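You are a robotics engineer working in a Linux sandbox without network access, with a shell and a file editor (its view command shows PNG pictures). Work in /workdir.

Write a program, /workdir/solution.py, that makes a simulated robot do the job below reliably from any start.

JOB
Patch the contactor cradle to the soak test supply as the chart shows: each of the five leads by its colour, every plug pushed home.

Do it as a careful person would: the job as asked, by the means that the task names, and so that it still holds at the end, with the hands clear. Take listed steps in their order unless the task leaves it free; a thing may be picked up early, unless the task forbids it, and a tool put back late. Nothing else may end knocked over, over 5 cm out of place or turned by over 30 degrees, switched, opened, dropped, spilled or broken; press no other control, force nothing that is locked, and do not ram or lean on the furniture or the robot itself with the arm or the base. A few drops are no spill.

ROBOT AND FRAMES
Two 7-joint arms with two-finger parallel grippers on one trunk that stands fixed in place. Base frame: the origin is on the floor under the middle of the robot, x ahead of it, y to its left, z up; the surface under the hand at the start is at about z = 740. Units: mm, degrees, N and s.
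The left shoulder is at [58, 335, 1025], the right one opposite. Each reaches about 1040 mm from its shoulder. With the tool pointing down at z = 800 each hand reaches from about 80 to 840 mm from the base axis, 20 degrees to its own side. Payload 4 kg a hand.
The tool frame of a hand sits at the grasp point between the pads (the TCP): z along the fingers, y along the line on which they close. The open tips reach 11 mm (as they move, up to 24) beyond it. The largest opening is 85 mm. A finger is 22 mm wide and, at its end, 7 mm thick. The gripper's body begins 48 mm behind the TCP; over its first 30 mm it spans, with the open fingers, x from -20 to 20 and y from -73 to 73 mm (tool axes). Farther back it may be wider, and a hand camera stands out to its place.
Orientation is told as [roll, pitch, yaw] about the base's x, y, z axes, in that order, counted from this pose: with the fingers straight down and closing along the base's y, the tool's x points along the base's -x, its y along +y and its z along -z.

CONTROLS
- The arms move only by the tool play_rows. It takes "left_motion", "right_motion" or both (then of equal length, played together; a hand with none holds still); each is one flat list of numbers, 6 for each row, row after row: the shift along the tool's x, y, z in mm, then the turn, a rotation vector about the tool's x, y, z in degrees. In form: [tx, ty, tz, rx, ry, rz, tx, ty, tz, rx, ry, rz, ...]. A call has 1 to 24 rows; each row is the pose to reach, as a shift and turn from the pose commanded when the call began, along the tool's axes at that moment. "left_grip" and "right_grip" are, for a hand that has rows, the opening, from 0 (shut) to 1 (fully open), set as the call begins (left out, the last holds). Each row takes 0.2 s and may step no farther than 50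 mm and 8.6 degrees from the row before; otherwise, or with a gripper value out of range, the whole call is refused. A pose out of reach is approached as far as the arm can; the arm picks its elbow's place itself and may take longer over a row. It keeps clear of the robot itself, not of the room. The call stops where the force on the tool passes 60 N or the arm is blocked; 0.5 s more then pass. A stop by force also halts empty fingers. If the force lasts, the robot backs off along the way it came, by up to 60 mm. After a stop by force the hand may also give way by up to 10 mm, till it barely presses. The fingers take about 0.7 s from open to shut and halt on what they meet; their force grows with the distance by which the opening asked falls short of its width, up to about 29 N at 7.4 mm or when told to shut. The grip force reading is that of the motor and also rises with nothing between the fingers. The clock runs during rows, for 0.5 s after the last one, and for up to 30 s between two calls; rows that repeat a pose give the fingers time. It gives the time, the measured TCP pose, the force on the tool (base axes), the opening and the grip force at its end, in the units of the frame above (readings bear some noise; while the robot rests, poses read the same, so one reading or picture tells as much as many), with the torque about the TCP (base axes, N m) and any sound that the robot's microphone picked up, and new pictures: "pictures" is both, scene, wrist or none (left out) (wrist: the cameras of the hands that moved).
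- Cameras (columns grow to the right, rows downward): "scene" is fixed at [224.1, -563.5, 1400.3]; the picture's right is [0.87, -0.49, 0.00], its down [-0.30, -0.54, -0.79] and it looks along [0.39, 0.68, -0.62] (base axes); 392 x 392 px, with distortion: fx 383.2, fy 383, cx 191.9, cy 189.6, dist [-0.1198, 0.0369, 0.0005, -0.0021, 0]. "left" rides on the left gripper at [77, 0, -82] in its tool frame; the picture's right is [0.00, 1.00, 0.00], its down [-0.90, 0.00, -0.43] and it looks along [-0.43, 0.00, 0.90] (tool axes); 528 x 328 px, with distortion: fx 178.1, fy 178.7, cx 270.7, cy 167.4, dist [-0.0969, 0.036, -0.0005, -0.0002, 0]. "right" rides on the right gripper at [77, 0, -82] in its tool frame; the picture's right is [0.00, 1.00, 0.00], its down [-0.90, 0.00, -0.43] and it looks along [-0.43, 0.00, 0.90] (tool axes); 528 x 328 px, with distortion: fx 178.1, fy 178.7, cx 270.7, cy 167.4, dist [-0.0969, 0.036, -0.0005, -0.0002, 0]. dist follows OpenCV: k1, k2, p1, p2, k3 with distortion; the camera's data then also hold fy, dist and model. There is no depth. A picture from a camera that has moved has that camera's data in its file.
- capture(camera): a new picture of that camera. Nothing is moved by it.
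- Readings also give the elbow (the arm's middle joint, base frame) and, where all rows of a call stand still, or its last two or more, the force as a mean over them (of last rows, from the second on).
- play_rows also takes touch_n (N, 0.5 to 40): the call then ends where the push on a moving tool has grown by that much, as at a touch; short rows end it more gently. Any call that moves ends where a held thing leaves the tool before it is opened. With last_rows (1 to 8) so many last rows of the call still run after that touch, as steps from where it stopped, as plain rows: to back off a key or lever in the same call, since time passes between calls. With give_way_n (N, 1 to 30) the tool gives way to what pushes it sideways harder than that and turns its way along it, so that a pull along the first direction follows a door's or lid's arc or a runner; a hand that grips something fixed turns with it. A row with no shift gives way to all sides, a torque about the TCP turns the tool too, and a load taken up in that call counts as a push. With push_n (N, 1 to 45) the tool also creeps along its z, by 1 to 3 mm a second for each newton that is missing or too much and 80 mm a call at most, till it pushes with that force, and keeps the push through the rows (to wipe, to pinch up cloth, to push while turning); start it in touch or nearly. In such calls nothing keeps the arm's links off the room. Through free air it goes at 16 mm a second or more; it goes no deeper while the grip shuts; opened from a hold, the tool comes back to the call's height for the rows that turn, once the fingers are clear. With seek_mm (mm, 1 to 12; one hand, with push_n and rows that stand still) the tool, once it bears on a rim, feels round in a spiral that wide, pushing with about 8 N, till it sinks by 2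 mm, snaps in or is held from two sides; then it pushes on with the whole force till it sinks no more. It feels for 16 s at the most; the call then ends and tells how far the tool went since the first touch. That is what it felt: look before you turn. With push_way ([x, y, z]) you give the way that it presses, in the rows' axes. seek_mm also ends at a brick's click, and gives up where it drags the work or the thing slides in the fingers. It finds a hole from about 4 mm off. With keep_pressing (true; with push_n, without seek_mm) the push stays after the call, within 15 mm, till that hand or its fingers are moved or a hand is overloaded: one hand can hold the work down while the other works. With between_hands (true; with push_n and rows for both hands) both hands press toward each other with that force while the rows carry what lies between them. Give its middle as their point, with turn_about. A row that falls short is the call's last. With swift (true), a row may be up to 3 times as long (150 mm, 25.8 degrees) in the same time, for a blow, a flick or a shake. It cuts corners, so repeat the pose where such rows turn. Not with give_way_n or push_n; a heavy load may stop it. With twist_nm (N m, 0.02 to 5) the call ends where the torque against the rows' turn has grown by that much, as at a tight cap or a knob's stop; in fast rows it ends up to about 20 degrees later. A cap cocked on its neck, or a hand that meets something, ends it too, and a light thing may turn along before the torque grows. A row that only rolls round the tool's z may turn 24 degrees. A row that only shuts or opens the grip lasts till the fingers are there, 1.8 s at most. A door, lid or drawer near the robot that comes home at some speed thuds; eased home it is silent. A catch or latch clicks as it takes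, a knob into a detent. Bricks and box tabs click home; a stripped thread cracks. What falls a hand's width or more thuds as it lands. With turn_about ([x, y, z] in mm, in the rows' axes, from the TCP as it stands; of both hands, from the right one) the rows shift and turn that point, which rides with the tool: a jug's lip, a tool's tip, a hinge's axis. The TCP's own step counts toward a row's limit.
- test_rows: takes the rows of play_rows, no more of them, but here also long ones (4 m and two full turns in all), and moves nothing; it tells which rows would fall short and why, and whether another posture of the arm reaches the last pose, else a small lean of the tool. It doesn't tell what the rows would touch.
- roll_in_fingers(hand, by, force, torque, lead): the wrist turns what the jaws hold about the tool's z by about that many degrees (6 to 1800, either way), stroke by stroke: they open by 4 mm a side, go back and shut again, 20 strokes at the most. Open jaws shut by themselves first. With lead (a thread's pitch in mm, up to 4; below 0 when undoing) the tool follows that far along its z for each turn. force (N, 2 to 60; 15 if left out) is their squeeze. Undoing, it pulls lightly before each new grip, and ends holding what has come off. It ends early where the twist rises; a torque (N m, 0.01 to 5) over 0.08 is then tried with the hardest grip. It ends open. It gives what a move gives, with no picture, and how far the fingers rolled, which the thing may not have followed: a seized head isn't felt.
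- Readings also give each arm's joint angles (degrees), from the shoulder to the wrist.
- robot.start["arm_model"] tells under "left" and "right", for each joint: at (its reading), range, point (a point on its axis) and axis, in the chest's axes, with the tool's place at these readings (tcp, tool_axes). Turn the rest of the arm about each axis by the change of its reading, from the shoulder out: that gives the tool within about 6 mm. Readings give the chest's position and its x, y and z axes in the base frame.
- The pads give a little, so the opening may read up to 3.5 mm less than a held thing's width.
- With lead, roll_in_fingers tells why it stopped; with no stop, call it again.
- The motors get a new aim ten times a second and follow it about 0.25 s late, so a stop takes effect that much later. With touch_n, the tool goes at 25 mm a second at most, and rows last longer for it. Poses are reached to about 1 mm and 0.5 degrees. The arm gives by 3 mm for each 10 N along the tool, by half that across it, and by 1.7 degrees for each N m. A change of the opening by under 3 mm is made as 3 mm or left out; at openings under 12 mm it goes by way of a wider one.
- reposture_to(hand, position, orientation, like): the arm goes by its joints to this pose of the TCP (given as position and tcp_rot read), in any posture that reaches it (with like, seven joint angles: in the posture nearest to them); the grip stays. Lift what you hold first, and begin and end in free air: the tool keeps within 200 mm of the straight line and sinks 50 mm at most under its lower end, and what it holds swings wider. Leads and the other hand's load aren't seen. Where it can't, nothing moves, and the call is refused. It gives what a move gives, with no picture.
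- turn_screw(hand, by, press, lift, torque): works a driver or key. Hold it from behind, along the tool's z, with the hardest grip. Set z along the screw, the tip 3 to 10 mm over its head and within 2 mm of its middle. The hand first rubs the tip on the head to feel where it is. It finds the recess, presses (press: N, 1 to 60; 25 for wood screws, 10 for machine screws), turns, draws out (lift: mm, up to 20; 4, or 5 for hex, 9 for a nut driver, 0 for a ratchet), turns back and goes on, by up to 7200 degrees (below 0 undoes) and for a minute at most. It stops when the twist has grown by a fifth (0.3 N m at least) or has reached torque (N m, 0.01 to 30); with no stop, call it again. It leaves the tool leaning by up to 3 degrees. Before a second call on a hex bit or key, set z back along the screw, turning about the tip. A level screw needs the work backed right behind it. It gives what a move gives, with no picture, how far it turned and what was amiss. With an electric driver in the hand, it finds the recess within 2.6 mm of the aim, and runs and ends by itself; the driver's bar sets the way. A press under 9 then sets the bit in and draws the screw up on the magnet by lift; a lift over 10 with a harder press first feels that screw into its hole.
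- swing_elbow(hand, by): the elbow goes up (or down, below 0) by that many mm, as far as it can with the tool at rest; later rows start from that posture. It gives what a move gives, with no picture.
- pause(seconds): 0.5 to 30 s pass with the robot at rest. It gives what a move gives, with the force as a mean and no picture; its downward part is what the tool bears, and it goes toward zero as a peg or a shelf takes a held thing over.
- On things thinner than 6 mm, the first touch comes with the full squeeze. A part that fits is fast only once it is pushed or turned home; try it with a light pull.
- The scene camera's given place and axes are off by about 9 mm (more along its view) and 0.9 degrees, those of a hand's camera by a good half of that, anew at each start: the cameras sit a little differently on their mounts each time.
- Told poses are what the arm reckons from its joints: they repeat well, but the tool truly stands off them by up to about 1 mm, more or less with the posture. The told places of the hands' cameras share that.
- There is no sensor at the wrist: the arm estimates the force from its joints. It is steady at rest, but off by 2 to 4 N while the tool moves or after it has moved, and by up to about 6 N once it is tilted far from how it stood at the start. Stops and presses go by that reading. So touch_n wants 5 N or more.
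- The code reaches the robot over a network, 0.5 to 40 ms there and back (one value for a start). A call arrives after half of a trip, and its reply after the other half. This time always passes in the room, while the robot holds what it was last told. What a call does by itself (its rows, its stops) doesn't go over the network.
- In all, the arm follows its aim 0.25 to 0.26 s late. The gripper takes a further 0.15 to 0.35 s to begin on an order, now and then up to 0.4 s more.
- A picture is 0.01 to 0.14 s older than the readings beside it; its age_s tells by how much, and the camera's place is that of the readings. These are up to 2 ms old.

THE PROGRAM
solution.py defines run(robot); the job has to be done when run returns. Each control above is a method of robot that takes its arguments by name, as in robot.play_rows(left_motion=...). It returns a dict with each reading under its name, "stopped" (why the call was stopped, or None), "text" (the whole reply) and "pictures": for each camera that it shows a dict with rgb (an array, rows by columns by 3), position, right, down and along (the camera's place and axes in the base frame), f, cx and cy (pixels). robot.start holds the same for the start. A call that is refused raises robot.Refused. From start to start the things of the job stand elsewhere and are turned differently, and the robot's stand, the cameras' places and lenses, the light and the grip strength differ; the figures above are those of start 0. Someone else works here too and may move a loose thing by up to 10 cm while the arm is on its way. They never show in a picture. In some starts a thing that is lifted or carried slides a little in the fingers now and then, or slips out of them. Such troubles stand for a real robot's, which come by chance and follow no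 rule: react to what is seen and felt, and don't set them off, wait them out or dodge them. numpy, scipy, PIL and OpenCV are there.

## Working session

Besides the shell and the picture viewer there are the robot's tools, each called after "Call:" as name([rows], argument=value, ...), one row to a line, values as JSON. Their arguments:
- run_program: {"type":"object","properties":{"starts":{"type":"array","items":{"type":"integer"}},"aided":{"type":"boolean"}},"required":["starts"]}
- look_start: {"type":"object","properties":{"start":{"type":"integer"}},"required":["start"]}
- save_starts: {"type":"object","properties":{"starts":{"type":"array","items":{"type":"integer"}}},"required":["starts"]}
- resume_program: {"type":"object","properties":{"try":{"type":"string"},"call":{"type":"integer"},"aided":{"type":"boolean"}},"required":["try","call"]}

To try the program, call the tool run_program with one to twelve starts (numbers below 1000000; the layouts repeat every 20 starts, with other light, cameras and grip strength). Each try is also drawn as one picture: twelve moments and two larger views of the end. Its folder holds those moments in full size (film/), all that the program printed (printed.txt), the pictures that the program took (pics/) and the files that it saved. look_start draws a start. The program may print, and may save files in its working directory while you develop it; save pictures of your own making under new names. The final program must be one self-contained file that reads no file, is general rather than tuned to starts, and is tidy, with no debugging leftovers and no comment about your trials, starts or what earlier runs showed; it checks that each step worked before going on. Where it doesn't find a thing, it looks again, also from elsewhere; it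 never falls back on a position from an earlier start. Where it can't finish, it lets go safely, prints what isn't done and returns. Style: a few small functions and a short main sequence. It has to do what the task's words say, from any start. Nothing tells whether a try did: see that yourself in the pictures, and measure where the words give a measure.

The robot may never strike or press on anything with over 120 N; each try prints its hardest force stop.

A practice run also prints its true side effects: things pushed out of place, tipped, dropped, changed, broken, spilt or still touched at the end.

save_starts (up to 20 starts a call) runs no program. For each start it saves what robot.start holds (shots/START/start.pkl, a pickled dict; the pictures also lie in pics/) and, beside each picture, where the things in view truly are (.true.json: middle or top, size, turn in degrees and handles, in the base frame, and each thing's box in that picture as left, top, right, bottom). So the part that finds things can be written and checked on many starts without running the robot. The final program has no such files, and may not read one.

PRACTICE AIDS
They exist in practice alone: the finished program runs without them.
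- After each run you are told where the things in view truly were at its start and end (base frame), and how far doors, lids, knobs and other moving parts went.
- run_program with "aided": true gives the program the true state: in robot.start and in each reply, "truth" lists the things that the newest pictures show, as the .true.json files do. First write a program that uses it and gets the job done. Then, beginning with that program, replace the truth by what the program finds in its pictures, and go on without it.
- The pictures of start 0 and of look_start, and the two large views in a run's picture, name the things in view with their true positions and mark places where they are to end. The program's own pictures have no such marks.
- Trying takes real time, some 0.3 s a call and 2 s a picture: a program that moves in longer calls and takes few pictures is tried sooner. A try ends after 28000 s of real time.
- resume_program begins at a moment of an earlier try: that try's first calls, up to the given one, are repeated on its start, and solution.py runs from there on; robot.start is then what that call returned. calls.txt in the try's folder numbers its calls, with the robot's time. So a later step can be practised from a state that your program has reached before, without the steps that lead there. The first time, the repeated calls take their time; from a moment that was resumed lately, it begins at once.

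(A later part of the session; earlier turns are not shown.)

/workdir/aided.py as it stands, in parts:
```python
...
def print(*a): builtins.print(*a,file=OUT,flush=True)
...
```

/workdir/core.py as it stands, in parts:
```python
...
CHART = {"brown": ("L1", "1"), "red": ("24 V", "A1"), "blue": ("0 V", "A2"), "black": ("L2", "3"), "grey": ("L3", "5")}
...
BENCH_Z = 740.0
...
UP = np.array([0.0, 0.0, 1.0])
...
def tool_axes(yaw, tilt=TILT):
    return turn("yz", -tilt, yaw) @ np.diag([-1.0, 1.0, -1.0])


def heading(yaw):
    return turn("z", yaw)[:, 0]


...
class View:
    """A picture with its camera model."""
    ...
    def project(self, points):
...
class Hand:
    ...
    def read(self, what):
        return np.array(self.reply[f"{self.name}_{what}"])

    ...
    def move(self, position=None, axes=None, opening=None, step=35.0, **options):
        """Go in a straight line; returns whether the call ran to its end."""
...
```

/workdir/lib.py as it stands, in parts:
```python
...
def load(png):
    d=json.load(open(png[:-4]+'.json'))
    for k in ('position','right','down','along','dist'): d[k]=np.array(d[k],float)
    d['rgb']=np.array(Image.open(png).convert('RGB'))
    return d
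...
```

```bash
cd /workdir && python3 -c "
import pickle,numpy as np
d=pickle.load(open('shots/5/start.pkl','rb'))
print([k for k in d])
import json
print(json.dumps(d['arm_model']['right'],default=lambda o:np.array(o).tolist()))
for s in range(20):
    d=pickle.load(open(f'shots/{s}/start.pkl','rb'))
    print(s,d['left_position'],d['left_joint angles'],d['right_position'],d['right_joint angles'])
" | cut -c1-1500; sed -n 1,16p runs/008_start5/log.txt | cut -c1-170
```

```text
['stopped', 'text', 'clock', 'left_position', 'left_tcp_rot', 'left_force', 'left_ft_torque', 'left_width', 'left_gripper_force', 'left_joint angles', 'left_elbow', 'right_position', 'right_tcp_rot', 'right_force', 'right_ft_torque', 'right_width', 'right_gripper_force', 'right_joint angles', 'right_elbow', 'chest position', 'chest axes', 'pictures', 'arm_model']
{"at": [28.43, 22.18, 54.64, 86.53, -18.23, 80.64, -152.83], "range": [[-175.0, 175.0], [-126.0, 126.0], [-175.0, 175.0], [2.0, 145.0], [-175.0, 175.0], [-117.0, 117.0], [-175.0, 175.0]], "point": [[60.0, -330.0, -128.4], [62.6, -334.7, 0.0], [135.4, -302.5, 194.8], [207.7, -259.2, 387.7], [393.2, -347.5, 351.9], [486.3, -395.1, 334.8], [486.6, -394.8, 167.3]], "axis": [[0.0, 0.0, 1.0], [-0.4761, 0.8794, 0.0], [-0.332, -0.1797, -0.926], [0.3886, 0.8684, -0.3079], [-0.878, 0.4504, 0.162], [0.4565, 0.8897, 0.0008], [-0.001, -0.0004, 1.0]], "slides": [false, false, false, false, false, false, false], "tcp": [486.7, -394.8, 25.3], "tool_axes": [[-1.0, -0.0001, -0.001], [-0.0001, 1.0, 0.0004], [0.001, 0.0004, -1.0]]}
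0 [383.1, 254.8, 1120.4] [-22.0, 4.3, -37.8, 89.4, 2.6, 87.2, 164.1] [449.8, -94.9, 1094.3] [15.0, 21.6, -24.8, 72.9, 8.9, 87.4, 141.4]
1 [492.8, 228.7, 1059.8] [-26.1, 33.1, -68.7, 79.8, 30.6, 87.3, 139.5] [434.9, -150.8, 1095.6] [-3.1, 18.2, -40.5, 80.1, 11.7, 85.9, 143.2]
2 [402.4, 223.3, 1101.8] [-3.4, 7.5, -23.9, 88.9, 3.1, 84.2, 159.4] [498.8, -214.9, 1027.8] [-21.8, 33.1, -62.1, 82.6, 29.2, 81.6, 139.5]
3 [383.0, 253.9, 1121.8] [125.1, -31.1, 73.0, 91.6, 29.9, 97.3, 129.4] [431.4, -161.0, 1109.5] [-3.2, 16.5, -38.3, 79.0, 10.2, 88.0, 145.7]
4 [491.1, 231.9, 1032.1] [-13.1, 23.7, -38.4, 84.6, 14.9, 76.9, 153.6] [526.1, -136.5, 1026.6] [0.4, 33.0, -39.6, 72.4, 20.4, 81.5, 141.8]
5 [442.5, 124.3, 1075.8] [7.2, 19.6, -30.4, 80.0, 9.9, 82.9, 142.7] [486.8, -394.6, 1050.0] [28.4, 22.2, 54.6, 86.5, -18.2, 80.6, -152.8]
6 [504.9, 201.6, 1031.7] [-19.4, 34.1, -61.9, 80.4, 30.0, 82.8, 138.1] [421.5, -184.5, 1066.9] [-20.1, 19.2, -57.7, 88.8, 16.4, 80.9, 141.3]
7 [460.9, 287.5, 1090.0] [132.7, -37.3, 85.8, 85.7, 37.5, 95.9, 136.4] [451.8, -83.3, 1037.5] [17.7, 23.4, -21.9, 80.3, 8.9, 77.9, 140.0]
8 [559.0, 423.3, 1025.2] [17.8, 33.9, 51.8, 74.2, -26.2, 83.8, -148.3] [533.5, -105.1, 1015.1] [9.1, 34.1, -29.9, 69.6, 16.4, 80.4, 142.4]
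9 [522.4, 149.7, 1033.3] [-1.2, 31.6, -39.4, 73.3, 19.6, 81.7, 143.2] [494.5, -225.4, 1046.5] [-22.0, 29.6, -58.2, 81.4, 25.0, 82.7, 144.1]
10 [537.7, 450.8, 1033.8] [20.8, 35.5, 64.4, 76.7, -31.6, 86.7, -139.3] [535.0, -91.0, 1018.1] [11.6, 34.9, -28.5, 67.2, 16.0, 81.8, 142.1]
11 [418.3, 190.9, 1091.6] [-8.2, 13.0, -37.3, 86.1, 7.9, 83.5, 150.7] [442.5, -125.6, 1091.9] [8.0, 19.1, -29.2, 77.5, 9.2, 85.7, 143.5]
12 [406.8, 214.2, 1122.5] [-6.7, 8.8, -29.9, 84.1, 4.4, 88.2, 156.9] [439.5, -135.3, 1114.8] [6.5, 17.9, -29.8, 74.9, 8.8, 89.5, 144.9]
13 [429.3, 164.7, 1067.5] [-2.4, 16.4, -35.4, 86.4, 9.6, 80.2, 146.4] [433.6, -155.0, 1075.9] [-5.5, 18.7, -42.7, 83.7, 12.7, 82.5, 142.7]
14 [496.7, 384.2, 1037.9] [-50.2, 43.3, -85.4, 83.7, 43.2, 91.4, 147.8] [452.1, -83.4, 1046.4] [18.8, 23.0, -20.1, 79.0, 7.8, 79.3, 141.2]
15 [425.8, 173.9, 1086.6] [-12.8, 17.6, -49.2, 84.4, 13.3, 84.0, 143.6] [430.2, -162.5, 1111.9] [0.5, 15.2, -32.1, 79.2, 8.0, 87.8, 148.0]
16 [444.1, 312.5, 1120.8] [-32.9, 14.3, -46.8, 81.0, 10.4, 89.1, 166.8] [536.8, -89.7, 1017.4] [10.7, 35.5, -30.8, 66.9, 17.5, 81.9, 140.8]
17 [433.1, 153.2, 1065.9] [2.8, 16.9, -30.4, 85.3, 8.5, 80.1, 146.5] [431.2, -160.5, 1052.0] [-8.2, 19.4, -45.3, 88.0, 14.0, 78.4, 141.6]
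18 [520.6, 155.8, 1026.0] [-1.5, 31.1, -38.3, 75.1, 19.0, 80.2, 144.0] [393.4, -238.4, 1115.8] [-45.9, 22.4, -87.5, 87.6, 22.4, 91.1, 139.1]
19 [435.6, 149.1, 1112.7] [0.3, 17.4, -36.0, 77.0, 10.1, 88.7, 144.7] [439.6, -135.1, 1072.3] [-1.0, 20.5, -40.8, 81.7, 13.3, 82.6, 140.3]
  l 1s [ 442.5  124.3 1075.8] -> [ 442.5  124.3 1075.8] [ 0.  -0.1  0. ] F [0.  0.  0.1] w 85.2 0.0  
  l 5s [ 330.  520. 1030.] -> [ 329.7  520.2 1030. ] [-0.2 -0.3  0.1] F [-0.6 -1.2  0. ] w 85.2 0.1  
  r 10s [440. -30. 930.] -> [439.8 -29.7 929.9] [  0.3 -28.   -0.3] F [ 0.7 -1.9 -1. ] w 85.2 0.1  
{'cradle': array([ 636.5, -218.2,  778. ,   -0.4]), 'supply': array([637.8, -12. , 778. ,  -0.3])}
  r 12s [ 526.6 -204.5  853. ] -> [ 526.5 -205.3  852.7] [  0.1 -12.1  29.9] F [-0.8 -1.8 -0.8] w 85.2 0.1  
  r 14s [ 536.8 -174.5  823. ] -> [ 536.6 -174.4  823. ] [  0.3 -25.1  -0.3] F [ 1.5 -0.9 -0.6] w 85.2 0.1  
  r 15s [ 547.1 -114.6  868. ] -> [ 546.8 -114.5  868.5] [-0.3 -0.1 -0.4] F [ 0.6  1.  -0.8] w 85.2 0.0  
  r 16s [537.5 -54.5 823. ] -> [537.8 -55.2 823.2] [ -0.2 -25.   -0.3] F [ 0.2 -1.4  0.2] w 85.2 0.0  
  r 18s [527.6 -24.5 853. ] -> [532.1 -40.5 836.9] [  1.  -19.1 -14.5] F [ 0.5 -1.2  0. ] w 85.2 0.1  
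  r 20s [ 557.1 -114.7  823. ] -> [ 589.2 -119.4  815. ] [ -2.8 -18.6  16.8] F [-0.6 -2.8  0. ] w 85.2 0.1  
SURVEY right [ 5.2 -1.9  1.8 -0.9 -0.2 -0.4] {'cradle': array([ 645.2, -217.6,  778.1,    0.3]), 'supply': array([644.1,  -7.4, 778. ,   0.3])} [6, 7, 7, 6, 6, 7] 0.12531
  r 21s [ 557.1 -114.7  900. ] -> [ 579.9 -117.7  891.3] [ -2.8 -18.6  16.6] F [-0.4 -0.4 -0.4] w 85.2 0.1  
  r 24s [ 330. -520. 1030.] -> [ 458.6 -569.6 1015. ] [-2.8 -6.5 16.4] F [ 0.6 -0.8 -0.9] w 85.2 0.0  
  l 27s [400. 150. 930.] -> [399.6 149.7 929.8] [  0.  -11.8   0.1] F [0.6 1.  0.2] w 85.2 0.1  
  l 29s [ 526.6 -130.   853. ] -> [ 526.7 -129.9  852.7] [  0.  -12.1  29.8] F [1.1 0.8 0.6] w 85.2 0.1  
  l 31s [ 536.8 -130.   823. ] -> [ 537.2 -130.1  822.5] [ -0.2 -25.   -0.2] F [-1.  -0.5  0.8] w 85.2 0.1  
```

```bash
cd /workdir && cat > exp1.py <<'EOF'

np.set_printoptions(precision=1, suppress=True, linewidth=200)
import builtins
OUT=open('log.txt','w')
def print(*a): builtins.print(*a,file=OUT,flush=True)
def DEBUG(h,p):
    print(h.name[0], np.array(p), h.read('position'), h.read('tcp_rot'), h.read('joint angles'), h.read('elbow'), h.reply['stopped'])
def SHOT(*a): pass
def rows(h,poses):
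    P,R=h.aim
    return np.ravel([np.r_[R.T@(np.array(p)-P),Rotation.from_matrix(R.T@A).as_rotvec(degrees=True)] for p,A in poses]).tolist()
def run(robot):
    hands=[Hand(robot,n) for n in ('left','right')]
    for h in hands:
        DEBUG(h,h.aim[0])
        try:
            h.reply=robot.reposture_to(hand=h.name,position=[380,480*h.side,1030],orientation=[0,0,60*h.side],like=[-40,30,-40,85,20,85,130])
            h.aim=h.pose; DEBUG(h,h.aim[0]); print(h.reply['text'][:400])
        except robot.Refused as e: print('REFUSED',e)
    h=hands[1]
    h.move([450,-100,950],tool_axes(0,5))
    first=True
    for x in (450,550,620):
      for y in (-330,-200,-50,100,200):
        res=[]
        for yaw in (-120,-90,-45,0,30,60,90):
            r=robot.test_rows(right_motion=rows(h,[([x,y,880],tool_axes(yaw)),([x,y,767],tool_axes(yaw)),([x,y,850],tool_axes(yaw)),([600,-100,840],tool_axes(0)),([625,-100,799],tool_axes(0))]))
            if first: print({k:v for k,v in r.items()}); first=False
            res.append(r['text'])
        print('T',x,y,res)
EOF
cat core.py exp1.py > solution.py
```

```text
(no output)
```

Call:
run_program(starts=[3,5,8])

```text
start 3: the program ran to its end; ended at 16 s after 108 calls; force stops 0; side effects: none; picture: runs/009_start3/film.png
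truly, at the start (base frame, mm): brown lead middle [370.0, 47.0, 744.0]; brown plug middle [500.0, 66.0, 746.0], turned -94.0 degrees; brown plug middle [496.0, 18.0, 746.0], turned -95.0 degrees; black lead middle [314.0, -77.0, 743.0]; black plug middle [431.0, -134.0, 746.0], turned -126.0 degrees; black plug middle [402.0, -172.0, 746.0], turned -126.0 degrees; grey lead middle [456.0, 355.0, 756.0]; grey plug middle [574.0, 304.0, 746.0], turned -127.0 degrees; grey plug middle [545.0, 266.0, 746.0], turned -127.0 degrees; red lead middle [404.0, 188.0, 743.0]; red plug middle [534.0, 196.0, 746.0], turned -97.0 degrees; red plug middle [529.0, 149.0, 746.0], turned -97.0 degrees; blue lead middle [363.0, -5.0, 743.0]; blue plug middle [488.0, -31.0, 746.0], turned -110.0 degrees; blue plug middle [479.0, -68.0, 746.0], turned -110.0 degrees; grease pen middle [610.0, -270.0, 795.0], turned -90.0 degrees
truly, at the end (base frame, mm): brown lead middle [370.0, 47.0, 744.0]; brown plug middle [500.0, 66.0, 746.0], turned -94.0 degrees; brown plug middle [496.0, 18.0, 746.0], turned -95.0 degrees; black lead middle [314.0, -77.0, 743.0]; black plug middle [431.0, -134.0, 746.0], turned -126.0 degrees; black plug middle [402.0, -172.0, 746.0], turned -126.0 degrees; grey lead middle [456.0, 355.0, 756.0]; grey plug middle [574.0, 304.0, 746.0], turned -127.0 degrees; grey plug middle [545.0, 266.0, 746.0], turned -127.0 degrees; red lead middle [404.0, 188.0, 743.0]; red plug middle [534.0, 196.0, 746.0], turned -97.0 degrees; red plug middle [529.0, 149.0, 746.0], turned -97.0 degrees; blue lead middle [363.0, -5.0, 743.0]; blue plug middle [488.0, -31.0, 746.0], turned -110.0 degrees; blue plug middle [479.0, -68.0, 746.0], turned -110.0 degrees; black thumb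 nut middle [440.0, 539.0, 855.0], turned -90.0 degrees

start 5: the program ran to its end; ended at 26 s after 108 calls; force stops 0; side effects: none; picture: runs/009_start5/film.png
truly, at the start (base frame, mm): brown lead middle [395.0, -101.0, 743.0]; brown plug middle [522.0, -71.0, 746.0], turned -87.0 degrees; brown plug middle [524.0, -119.0, 746.0], turned -87.0 degrees; black lead middle [382.0, -317.0, 744.0]; black plug middle [510.0, -301.0, 746.0], turned -91.0 degrees; black plug middle [510.0, -349.0, 746.0], turned -96.0 degrees; grey lead middle [468.0, 152.0, 743.0]; grey plug middle [598.0, 138.0, 746.0], turned -110.0 degrees; grey plug middle [582.0, 93.0, 746.0], turned -110.0 degrees; red lead middle [452.0, -31.0, 743.0]; red plug middle [574.0, 12.0, 746.0], turned -81.0 degrees; red plug middle [582.0, -35.0, 746.0], turned -81.0 degrees; blue lead middle [437.0, -251.0, 743.0]; blue plug middle [550.0, -185.0, 746.0], turned -70.0 degrees; blue plug middle [565.0, -231.0, 746.0], turned -68.0 degrees; grease pen middle [660.0, -420.0, 795.0], turned -90.0 degrees
truly, at the end (base frame, mm): brown lead middle [395.0, -101.0, 743.0]; brown plug middle [522.0, -71.0, 746.0], turned -87.0 degrees; brown plug middle [524.0, -119.0, 746.0], turned -87.0 degrees; black lead middle [382.0, -317.0, 744.0]; black plug middle [510.0, -301.0, 746.0], turned -91.0 degrees; black plug middle [510.0, -349.0, 746.0], turned -96.0 degrees; grey lead middle [468.0, 152.0, 743.0]; grey plug middle [598.0, 138.0, 746.0], turned -110.0 degrees; grey plug middle [582.0, 93.0, 746.0], turned -110.0 degrees; red lead middle [452.0, -31.0, 743.0]; red plug middle [574.0, 12.0, 746.0], turned -81.0 degrees; red plug middle [582.0, -35.0, 746.0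], turned -81.0 degrees; blue lead middle [437.0, -251.0, 743.0]; blue plug middle [550.0, -185.0, 746.0], turned -70.0 degrees; blue plug middle [565.0, -231.0, 746.0], turned -68.0 degrees; arc cover middle [490.0, 440.0, 841.0], turned -90.0 degrees

start 8: the program ran to its end; ended at 27 s after 108 calls; force stops 0; side effects: none; picture: runs/009_start8/film.png
truly, at the start (base frame, mm): brown lead middle [307.0, 124.0, 743.0]; brown plug middle [437.0, 127.0, 746.0], turned -99.0 degrees; brown plug middle [430.0, 80.0, 746.0], turned -99.0 degrees; black lead middle [309.0, -131.0, 743.0]; black plug middle [429.0, -81.0, 746.0], turned -78.0 degrees; black plug middle [439.0, -128.0, 746.0], turned -78.0 degrees; grey lead middle [381.0, 364.0, 743.0]; grey plug middle [513.0, 346.0, 746.0], turned -125.0 degrees; grey plug middle [486.0, 307.0, 746.0], turned -125.0 degrees; red lead middle [339.0, 196.0, 743.0]; red plug middle [466.0, 224.0, 746.0], turned -88.0 degrees; red plug middle [468.0, 176.0, 746.0], turned -88.0 degrees; blue lead middle [320.0, 46.0, 743.0]; blue plug middle [450.0, 33.0, 746.0], turned -107.0 degrees; blue plug middle [436.0, -13.0, 746.0], turned -107.0 degrees; grease pen middle [560.0, -220.0, 795.0], turned -90.0 degrees
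truly, at the end (base frame, mm): brown lead middle [307.0, 124.0, 743.0]; brown plug middle [437.0, 127.0, 746.0], turned -99.0 degrees; brown plug middle [430.0, 80.0, 746.0], turned -99.0 degrees; black lead middle [309.0, -131.0, 743.0]; black plug middle [429.0, -81.0, 746.0], turned -78.0 degrees; black plug middle [439.0, -128.0, 746.0], turned -78.0 degrees; grey lead middle [381.0, 364.0, 743.0]; grey plug middle [513.0, 346.0, 746.0], turned -125.0 degrees; grey plug middle [486.0, 307.0, 746.0], turned -125.0 degrees; red lead middle [339.0, 196.0, 743.0]; red plug middle [466.0, 224.0, 746.0], turned -88.0 degrees; red plug middle [468.0, 176.0, 746.0], turned -88.0 degrees; blue lead middle [320.0, 46.0, 743.0]; blue plug middle [450.0, 33.0, 746.0], turned -107.0 degrees; blue plug middle [436.0, -13.0, 746.0], turned -107.0 degrees; black thumb nut middle [390.0, 589.0, 855.0], turned -90.0 degrees
```

```bash
cd /workdir && for s in 3 5 8; do grep -v "^T " runs/009_start$s/log.txt | grep -E "^(l |r |REF|\{)" | cut -c1-420; done; grep "^T 550 -50\|^T 620 200" runs/009_start5/log.txt | cut -c1-1800
```

```text
l [ 383.   253.9 1121.8] [ 383.   253.9 1121.8] [0. 0. 0.] [125.1 -31.1  73.   91.6  29.9  97.3 129.4] [ 190.1  498.  1388.1] None
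l [ 380.3  480.3 1029.9] [ 380.3  480.3 1029.9] [ 0.1  0.  60.1] [-57.4  10.7 -38.1 100.2   7.1  71.5 137.3] [  94.9  395.9 1438.9] None
r [ 431.4 -161.  1109.5] [ 431.4 -161.  1109.5] [0. 0. 0.] [ -3.2  16.5 -38.3  79.   10.2  88.  145.7] [ 176.1 -343.  1428.9] None
r [ 379.7 -480.  1029.9] [ 379.7 -480.  1029.9] [  0.1   0.1 -59.7] [-59.5  11.  -40.4 100.3   7.3  71.4 137.5] [  93.2 -399.2 1439. ] None
r [ 450. -100.  950.] [ 453.3 -101.7  949.1] [ 0.1 -5.  -0.3] [ -2.1  31.5 -51.7  96.5  31.5  62.6 120.7] [ 275.  -346.  1385.8] None
{'stopped': None, 'text': 'every row is in reach', 'every row is in reach': '', 'pictures': {}}
l [ 442.5  124.3 1075.8] [ 442.5  124.3 1075.8] [ 0.  -0.1  0. ] [  7.2  19.6 -30.4  80.    9.9  82.9 142.7] [ 198.1  319.1 1422.1] None
l [ 379.3  480.6 1030. ] [ 379.3  480.6 1030. ] [-0.2  0.2 60. ] [-58.4  10.7 -38.8 100.3   6.8  71.4 138. ] [  93.1  396.9 1438.8] None
r [ 486.8 -394.6 1050. ] [ 486.8 -394.6 1050. ] [ 0.  -0.1  0. ] [  28.4   22.2   54.6   86.5  -18.2   80.6 -152.8] [ 208.1 -259.1 1412. ] None
r [ 380.3 -479.6 1029.8] [ 380.3 -479.6 1029.8] [ -0.1   0.2 -60.2] [-57.2  10.8 -37.9 100.2   7.   71.6 137.4] [  95.1 -397.1 1438.9] None
r [ 450. -100.  950.] [ 448.8 -100.7  949.5] [-0.1 -5.2  0.2] [ -2.   31.2 -52.2  97.1  31.8  62.4 120.2] [ 272.8 -345.  1387. ] None
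{'stopped': None, 'text': 'every row is in reach', 'every row is in reach': '', 'pictures': {}}
l [ 559.   423.3 1025.2] [ 559.   423.3 1025.2] [0. 0. 0.] [  17.8   33.9   51.8   74.2  -26.2   83.8 -148.3] [ 290.2  264.  1371.1] None
l [ 379.7  480.4 1030.1] [ 379.7  480.4 1030.1] [ 0.   0.2 60.2] [-57.5  10.7 -37.9 100.2   6.7  71.5 137.7] [  94.1  396.  1439.2] None
r [ 533.5 -105.1 1015.1] [ 533.5 -105.1 1015.1] [ 0.1  0.  -0.1] [  9.1  34.1 -29.9  69.6  16.4  80.4 142.4] [ 291.1 -299.  1374.9] None
r [ 380.1 -480.1 1029.8] [ 380.1 -480.1 1029.8] [  0.3   0.  -59.9] [-59.6  10.9 -40.5 100.4   7.2  71.2 137.5] [  92.1 -399.  1439.1] None
r [ 450. -100.  950.] [450.7 -99.7 949.7] [-0.1 -4.5 -0.1] [ -1.7  31.7 -51.8  96.1  31.3  63.4 120.7] [ 275.9 -344.  1385. ] None
{'stopped': None, 'text': 'every row is in reach', 'every row is in reach': '', 'pictures': {}}
T 550 -50 ['every row is in reach', 'every row is in reach', 'every row is in reach', 'every row is in reach', 'every row is in reach', 'every row is in reach', 'right hand would fall short: row 1, 2, 3, 4 (row 1: joint 7 at its end (1 is at the shoulder); short by 21.0 mm and 15.0 degrees; another posture of the arm reaches the last pose)']
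T 620 200 ['right hand would fall short: row 1, 2, 3, 4 (row 1: joint 4 at its end (1 is at the shoulder); short by 101.0 mm and 34.0 degrees; another posture of the arm reaches the last pose)', 'right hand would fall short: row 1, 2, 3, 4, 5 (row 1: joint 4 at its end (1 is at the shoulder); short by 86.0 mm and 21.0 degrees; another posture of the arm reaches the last pose)', 'right hand would fall short: row 1, 2, 3 (row 1: joint 4 at its end (1 is at the shoulder); short by 50.0 mm and 7.0 degrees; another posture of the arm reaches the last pose)', 'every row is in reach', 'every row is in reach', 'right hand would fall short: row 1, 2, 3 (row 1: joint 7 at its end (1 is at the shoulder); short by 26.0 mm and 5.0 degrees; another posture of the arm reaches the last pose)', 'right hand would fall short: row 1, 2, 3, 4 (row 1: joint 7 at its end (1 is at the shoulder); short by 94.0 mm and 24.0 degrees; another posture of the arm reaches the last pose)']
```

```bash
cd /workdir && python3 - <<'EOF'
import re,ast
for l in open('runs/009_start5/log.txt'):
    if l.startswith('T '):
        _,x,y,rest=l.split(' ',3)
        out=[]
        for t in ast.literal_eval(rest):
            m=re.search(r'row ([\d, ]+) \(row \d+: (.*?)[;(]',t)
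            out.append('ok' if 'every' in t else (m.group(1).replace(', ','')+':'+m.group(2)[:8] if m else t))
        print(x,y,*[f'{o:15}' for o in out])
EOF
python3 - <<'EOF'
import glob,json,numpy as np
for s in range(20):
    f=glob.glob(f'/workdir/shots/{s}/pics/*scene*.true.json')[0]
    T=json.load(open(f)); T=T if isinstance(T,list) else T.get('things',T)
    pen=[t['centre'] for t in T if 'grease' in t['name']]
    off=np.array(pen[0][:2])-[610,-270] if pen else np.array([np.nan,np.nan])
    o=''
    for c in ('grey','red','brown','blue','black'):
        ps=sorted([t for t in T if t['name']==c+' plug'],key=lambda t:-t['centre'][1])
        o+=' | '+' '.join(f"{t['centre'][0]-off[0]-593:.0f},{t['centre'][1]-off[1]:.0f}" for t in ps)+f" {ps[0]['yaw']+90:.0f}" if ps else ' | -'
    print(s,off,o)
EOF
```

```text
450 -330 ok              ok              ok              ok              ok              ok              1234:joint 6,  
450 -200 ok              ok              ok              ok              ok              ok              1234:joint 6,  
450 -50 ok              ok              ok              ok              ok              ok              23:joint 7     
450 100 ok              ok              ok              ok              ok              ok              ok             
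450 200 ok              ok              ok              ok              ok              ok              123:joint 7    
550 -330 ok              ok              ok              ok              ok              123:joint 7     1234:joint 6,  
550 -200 ok              ok              ok              ok              ok              ok              1234:joint 6,  
550 -50 ok              ok              ok              ok              ok              ok              1234:joint 7   
550 100 ok              ok              ok              ok              ok              ok              1234:joint 7   
550 200 1234:joint 4    1234:joint 4    1:joint 4       ok              ok              ok              1234:joint 7   
620 -330 ok              ok              ok              ok              ok              1234:joint 7    1234:joint 7   
620 -200 ok              ok              ok              ok              ok              123:joint 7     1234:joint 7   
620 -50 ok              ok              ok              ok              ok              ok              1234:joint 7   
620 100 1234:joint 4    123:joint 4     ok              ok              ok              ok              1234:joint 7   
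620 200 1234:joint 4    12345:joint 4   123:joint 4     ok              ok              123:joint 7     1234:joint 7   
0 [0. 0.]  | -23,313 6,274 36 | -53,195 -49,148 5 | -142,64 -125,19 21 | -69,-45 -76,-95 13 | -142,-127 -138,-174 4
1 [nan nan]  | nan,nan nan,nan -19 | nan,nan nan,nan -20 | nan,nan nan,nan 11 | nan,nan nan,nan 5 | nan,nan nan,nan 16
2 [ 50. -50.]  | -33,329 -18,283 19 | -89,239 -85,192 4 | -68,59 -88,16 -25 | -94,-48 -123,-86 -38 | -124,-153 -129,-201 -5
3 [0. 0.]  | -19,304 -48,266 -37 | -59,196 -64,149 -7 | -93,66 -97,18 -4 | -105,-31 -114,-68 -20 | -162,-134 -191,-172 -36
4 [-50.   0.]  | -71,307 -85,262 -18 | -56,180 -72,134 -19 | -135,56 -140,2 32 | -51,-68 -49,-95 -1 | -82,-132 -73,-179 11
5 [  50. -150.]  | -45,288 -61,243 -20 | -69,162 -61,115 9 | -121,79 -119,31 3 | -93,-35 -78,-81 20 | -133,-151 -133,-199 -1
6 [nan nan]  | nan,nan nan,nan -21 | nan,nan nan,nan -14 | nan,nan nan,nan 2 | nan,nan nan,nan 21 | nan,nan nan,nan 3
7 [nan nan]  | nan,nan nan,nan 17 | nan,nan nan,nan 8 | nan,nan nan,nan -9 | nan,nan nan,nan -2 | nan,nan nan,nan -3
8 [-50.  50.]  | -30,296 -57,257 -35 | -77,174 -75,126 2 | -106,77 -113,30 -9 | -93,-17 -107,-63 -17 | -114,-131 -104,-178 12
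9 [   0. -100.]  | -124,267 -121,219 4 | -107,177 -93,131 17 | -51,47 -50,-1 2 | -50,-71 -45,-119 5 | -147,-69 -156,-116 -10
10 [nan nan]  | nan,nan nan,nan -6 | nan,nan nan,nan 5 | nan,nan nan,nan -21 | nan,nan nan,nan -29 | nan,nan nan,nan -7
11 [50.  0.]  | -65,318 -74,271 -10 | -53,150 -77,109 -30 | -86,38 -70,-9 10 | -103,-63 -116,-108 -13 | -137,-160 -141,-208 -5
12 [nan nan]  | nan,nan nan,nan 11 | nan,nan nan,nan 20 | nan,nan nan,nan -6 | nan,nan nan,nan -14 | nan,nan nan,nan -11
13 [nan nan]  | nan,nan nan,nan 1 | nan,nan nan,nan -20 | nan,nan nan,nan -37 | nan,nan nan,nan -8 | nan,nan nan,nan 31
14 [nan nan]  | nan,nan nan,nan 15 | nan,nan nan,nan -3 | nan,nan nan,nan -6 | nan,nan nan,nan -11 | nan,nan nan,nan -10
15 [nan nan]  | nan,nan nan,nan -31 | nan,nan nan,nan -2 | nan,nan nan,nan -5 | nan,nan nan,nan 2 | nan,nan nan,nan 25
16 [ 0. 50.]  | -72,254 -52,216 9 | -48,156 -89,115 -14 | -55,62 -52,14 4 | -71,-44 -52,-87 28 | -103,-152 -82,-187 10
17 [-50. -50.]  | -96,276 -72,234 29 | -121,185 -110,138 14 | -113,42 -111,-6 2 | -113,-46 -116,-94 -4 | -180,-142 -157,-184 29
18 [nan nan]  | nan,nan nan,nan -20 | nan,nan nan,nan 11 | nan,nan nan,nan 9 | nan,nan nan,nan -26 | nan,nan nan,nan 20
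19 [-50. -50.]  | 19,323 12,275 -8 | -109,170 -109,122 0 | -74,76 -60,30 17 | -57,-47 -51,-95 7 | -67,-157 -67,-205 0
```

```bash
cd /workdir && cat > dat.py <<'EOF'
import pickle,glob,json,numpy as np,cv2
from core import *
np.set_printoptions(precision=2,suppress=True,linewidth=200)
def logs(*names):
    for n in names:
        for d in sorted(glob.glob('runs/'+n)):
            for i,e in enumerate(pickle.load(open(d+'/log.pkl','rb'))):
                e['run']=d; e['i']=i
                if 'pic' in e: yield e
def shots():
    for s in range(20):
        d=pickle.load(open(f'shots/{s}/start.pkl','rb'))
        for cam in ('left','right'):
            T=json.load(open(glob.glob(f'shots/{s}/pics/*{cam}*.true.json')[0])); T=T if isinstance(T,list) else T.get('things',T)
            yield dict(run=f'shot{s}',i=cam,tag='start',pic=d['pictures'][cam],truth=T,mount=np.zeros(6),hand=cam)
def tplugs(e):
    for t in e['truth'] or []:
        if t['name'].endswith(' plug'):
            el=np.radians(t['tilt']-90); ax=heading(t['yaw']+90)*np.cos(el)+UP*np.sin(el)
            yield t['name'].split()[0],np.array(t['centre'])-4*ax,t['yaw']+90,t['tilt']-90
EOF
python3 - <<'EOF'
from dat import *
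from PIL import Image
ims=[e['pic']['rgb'][::-1,::-1][90:,60:470] for e in shots() if e['hand']=='right']
Image.fromarray(np.vstack([np.hstack(ims[i:i+4]) for i in range(0,20,4)])).save('v/a.png')
EOF
```

```text
(no output)
```

View /workdir/v/a.png

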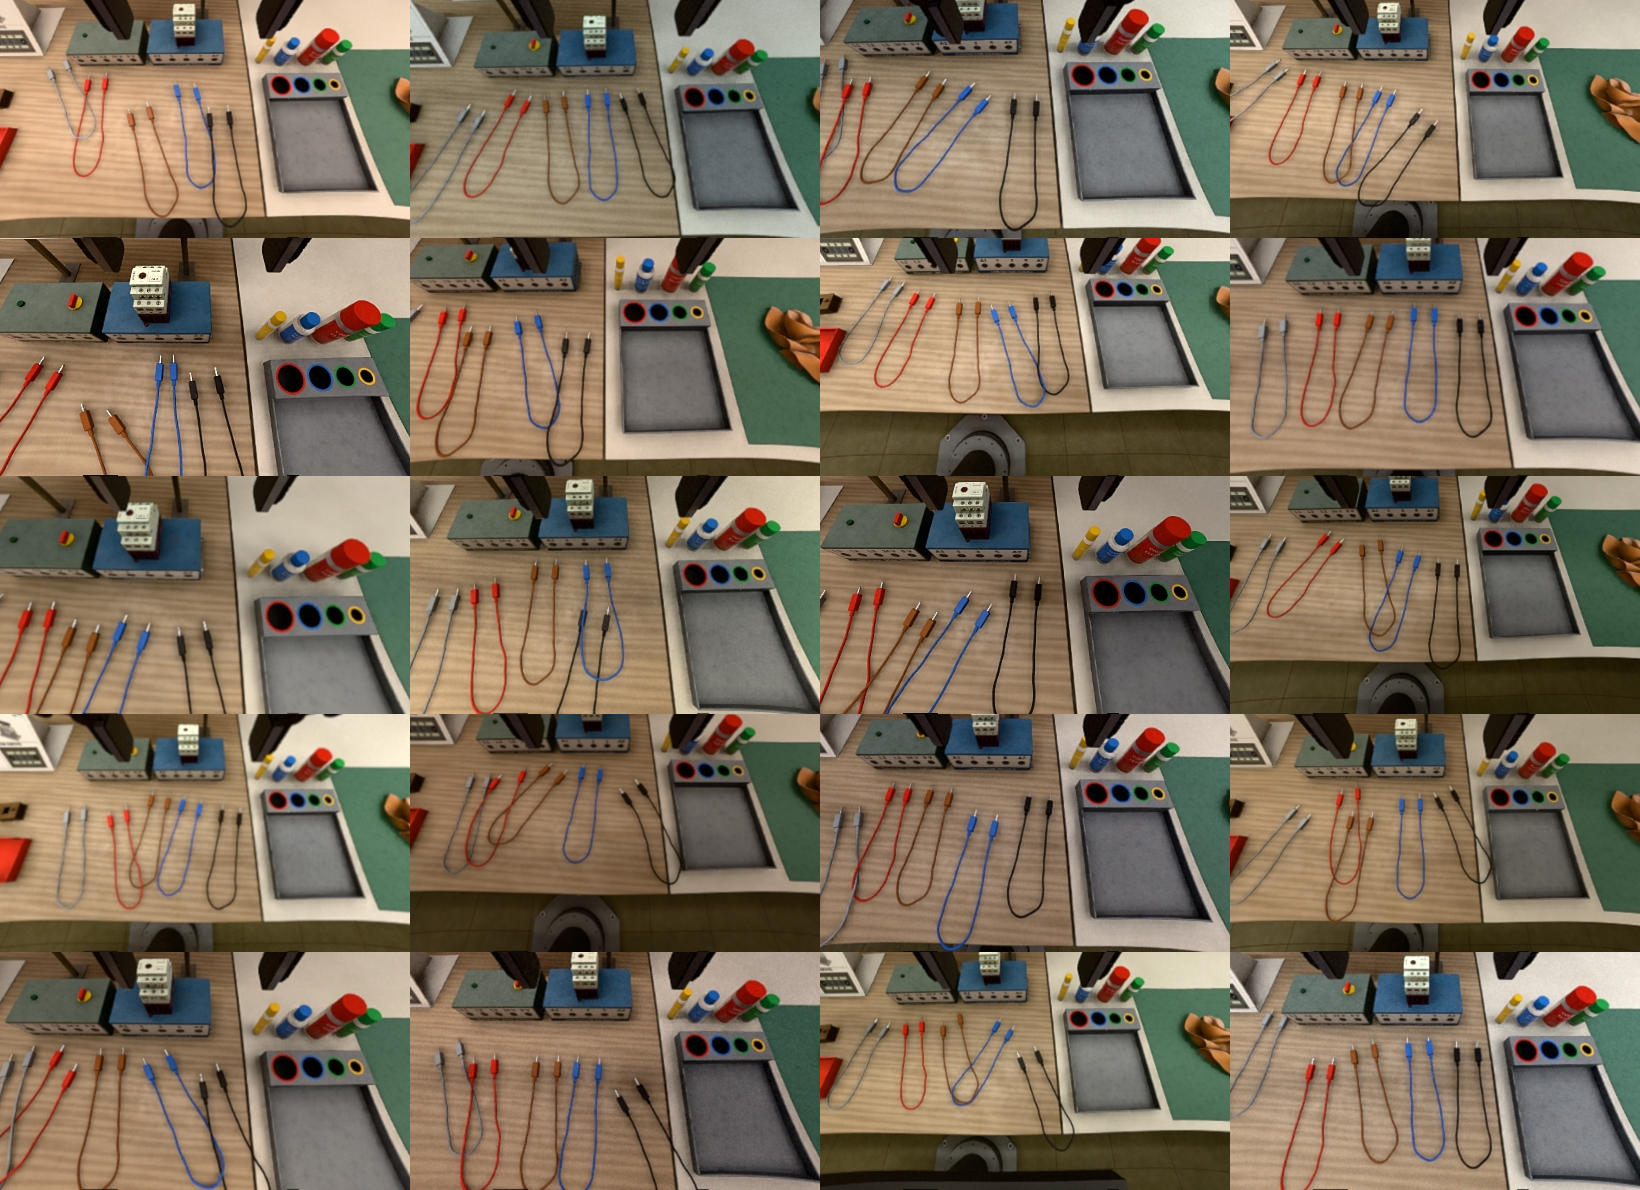

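```bash
cd /workdir && cat > col.py <<'EOF'
from dat import *
import itertools
S={c:[] for c in list(CHART)+['wood']}
for e in itertools.chain(logs('008_*'),shots()):
    if e['tag'] not in('over','hover','start'): continue
    v=View(e['pic'],e['mount']); im=v.rgb.astype(float)
    ps=[p for p in tplugs(e) if p[1][2]<756]
    if not ps: continue
    pts=np.array([p[1] for p in ps]); 
    g=np.stack(np.meshgrid(np.arange(380,540,4),np.arange(-100,100,4)+pts[:,1].mean(),[740]),-1).reshape(-1,3)
    uv=v.project(g); ok=(uv[:,0]>0)&(uv[:,0]<527)&(uv[:,1]>0)&(uv[:,1]<200)
    if ok.sum()<200: continue
    w=im[uv[ok,1].astype(int),uv[ok,0].astype(int)]; W=np.median(w,0)
    S['wood']+=[np.log((x+6)/(W+6)) for x in w[::40]]
    for c,p,yaw,_ in ps:
        u=v.project(p+UP*3)
        if not(5<u[0]<520 and 5<u[1]<195): continue
        r=4 if e['tag']=='start' else 1
        x,y=u.round().astype(int)
        patch=im[y-r:y+r+1,x-r:x+r+1].reshape(-1,3)
        f=np.log((patch+6)/(W+6))
        if e['tag']=='start': f=f[np.argsort(-np.linalg.norm(f-(f.mean(1,keepdims=True) if c!='black' else 0),axis=1))[:6]]
        S[c].append(np.median(f,0))
import matplotlib; matplotlib.use('Agg'); import matplotlib.pyplot as P
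fig,ax=P.subplots(1,2,figsize=(15,7))
for c,f in S.items():
    f=np.array(f); k='tan' if c=='wood' else c
    ax[0].scatter(f[:,0]-f[:,1],f[:,1]-f[:,2],c=k,s=6); ax[1].scatter(f[:,0]-f[:,2],f[:,0],c=k,s=6)
ax[0].grid();ax[1].grid();P.tight_layout();P.savefig('v/a.png',dpi=90)
EOF
python3 col.py
```

```text
Traceback (most recent call last):
  File "/workdir/col.py", line 24, in <module>
    import matplotlib; matplotlib.use('Agg'); import matplotlib.pyplot as P
    ^^^^^^^^^^^^^^^^^
ModuleNotFoundError: No module named 'matplotlib'
```

View /workdir/v/a.png

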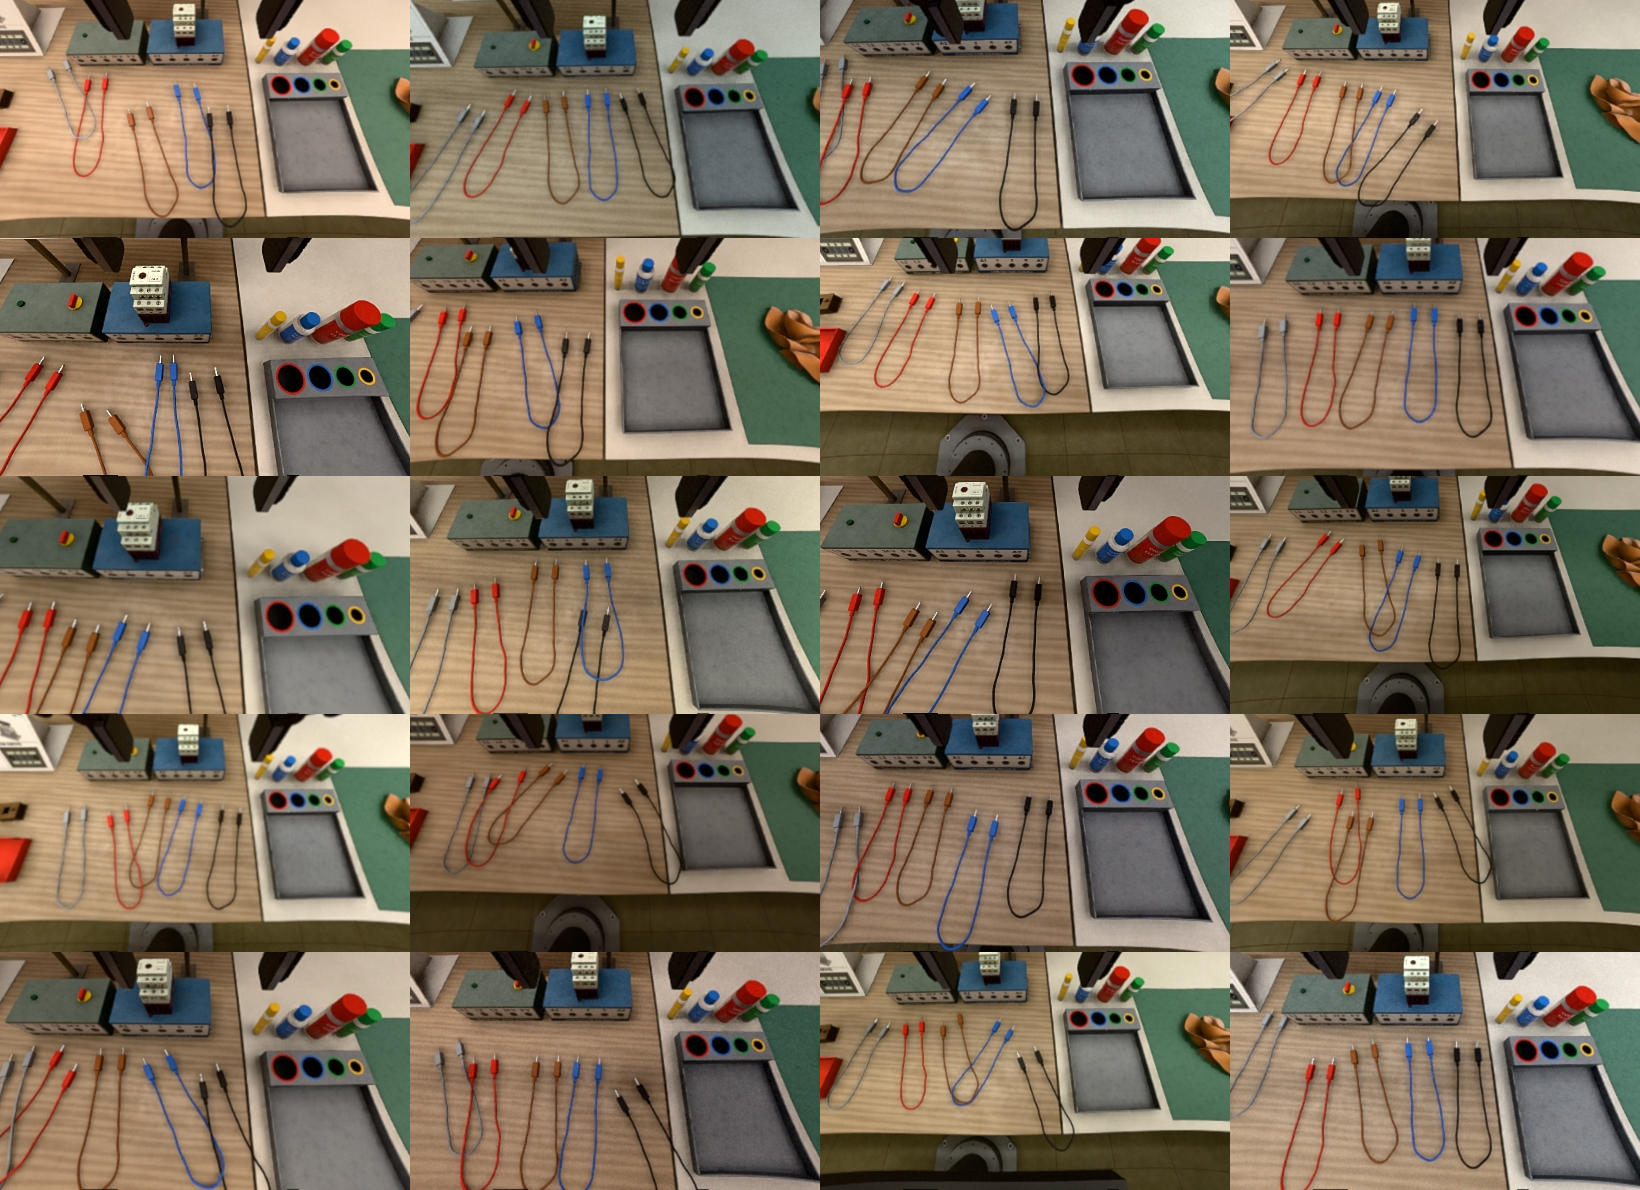

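```bash
cd /workdir && python3 - <<'EOF'
s=open('col.py').read()
s=s[:s.index('import matplotlib')]+'''
for c,f in S.items():
    f=np.array(f); q=lambda x:np.percentile(x,[1,10,50,90,99])
    print(c,len(f),'r-g',q(f[:,0]-f[:,1]),'g-b',q(f[:,1]-f[:,2]),'R',q(f[:,0]),' ratio',np.exp(np.median(f,0)))
'''
open('col.py','w').write(s)
EOF
python3 col.py
```

```text
brown 153 r-g [0.34 0.39 0.44 0.56 0.7 ] g-b [0.31 0.62 1.04 1.57 1.77] R [-0.88 -0.71 -0.29 -0.07  0.01]  ratio [0.75 0.49 0.17]
red 195 r-g [0.74 1.1  1.36 1.8  2.49] g-b [-0.13  0.05  0.43  0.94  1.05] R [-0.41 -0.28  0.19  0.34  0.45]  ratio [1.21 0.32 0.2 ]
blue 213 r-g [-2.24 -1.56 -1.18 -0.82  0.29] g-b [-1.08 -0.95 -0.86 -0.79 -0.13] R [-3.32 -2.39 -1.57 -1.2  -0.27]  ratio [0.21 0.66 1.52]
black 216 r-g [-0.5  -0.03  0.07  0.39  0.78] g-b [-0.75 -0.19 -0.08  0.22  0.65] R [-2.62 -2.33 -1.67 -1.46 -1.19]  ratio [0.19 0.17 0.18]
grey 229 r-g [-0.22 -0.2  -0.18 -0.15  0.24] g-b [-0.27 -0.25 -0.22 -0.19  0.36] R [-0.94 -0.21 -0.01  0.1   0.15]  ratio [0.99 1.19 1.48]
wood 6658 r-g [-0.33 -0.03 -0.01  0.04  0.86] g-b [-0.59 -0.02  0.01  0.06  0.58] R [-1.02 -0.2   0.02  0.14  0.24]  ratio [1.02 1.03 1.03]
```

```bash
cd /workdir && cat > per.py <<'EOF'
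from core import *
COLOURS=tuple(CHART)
def ramp(values, low, high):
    return np.clip((values - low) / (high - low), 0, 1)

def sample(view, layers, points):
    pixels = view.project(points).astype(np.float32)
    flat = pixels.reshape(-1, pixels.shape[-2], 2)
    return cv2.remap(layers, flat, None, cv2.INTER_LINEAR).reshape(pixels.shape[:-1] + layers.shape[2:])

def lead_shades(rgb, bench):
    """For each pixel, how much it looks like each lead's colour, against the bench's local shade."""
    tone = np.log((rgb.astype(np.float32) + 6) / (np.float32(bench) + 6))
    red, green, blue = tone.transpose(2, 0, 1)
    wood = (np.abs(red - green - 0.03) < 0.1) & (np.abs(green - blue - 0.1) < 0.2) & (red > -1.1)
    wood = cv2.erode(wood.astype(np.float32), None)[..., None]
    weight = cv2.GaussianBlur(wood, None, 10)[..., None] + 0.002
    red, green, blue = (tone - cv2.GaussianBlur(tone * wood, None, 10) / weight).transpose(2, 0, 1)
    dark = ramp(-np.maximum(red, blue), 0.45, 1.0)
    yellowish = ramp(green - blue - 0.8 * (red - green), -0.05, 0.05)
    shades = {"red": ramp(red - green, 0.2, 0.7) * (1 - yellowish), "brown": ramp(red - blue, 0.2, 0.7) * yellowish,
              "blue": ramp(blue - red, 0.5, 1.1), "grey": ramp(blue - red, 0.1, 0.3)}
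    shades["grey"] *= 1 - cv2.dilate(ramp(blue - red, 0.55, 0.75), None, iterations=2)
    shades = {colour: shade * ramp(np.maximum(red, blue), -1.3, -0.9) for colour, shade in shades.items()}
    shades["grey"] *= 1 - cv2.dilate(ramp(dark, 0.8, 1), None)
    shades["black"] = np.clip(dark - sum(shades.values()), 0, 1)
    return np.stack([shades[c] for c in COLOURS], -1)

def bench_colour(view, middle):
    g = np.stack(np.meshgrid(np.arange(-200, -40, 4.), np.arange(-150, 150, 4.), [0]), -1)[:, :, 0] + [middle[0], middle[1], BENCH_Z]
    c = sample(view, view.rgb, g).reshape(-1, 3)
    return np.median(c[c.any(1)], axis=0)
PAL=np.array([[170,90,20],[255,0,0],[0,80,255],[0,0,0],[0,200,120]],np.float32)
def paint(s): return np.clip(255*(1-s.sum(-1,keepdims=True)).clip(0,1)+s@PAL,0,255).astype(np.uint8)
EOF
cat > t3.py <<'EOF'
from dat import *
from per import *
from PIL import Image
import sys
ims=[]
for run,idx in (('008_start0',(79,65)),('008_start13',(37,47)),('008_start16',(18,43)),('008_start5',(31,46))):
    L=list(logs(run))
    for i in idx:
        e=L[i]; o=[x for x in L if x['tag']=='over' and x['hand']==e['hand']][0]
        B=bench_colour(View(o['pic'],o['mount']),np.mean(list(o['boxes'].values()),0))
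        s=lead_shades(e['pic']['rgb'],B)
        ims.append(np.hstack([e['pic']['rgb'][::-1,::-1][60:,50:470],paint(s)[::-1,::-1][60:,50:470]]))
Image.fromarray(np.vstack([np.hstack(ims[i:i+2]) for i in range(0,len(ims),2)])).save('v/a.png')
EOF
python3 t3.py
```

```text
(no output)
```

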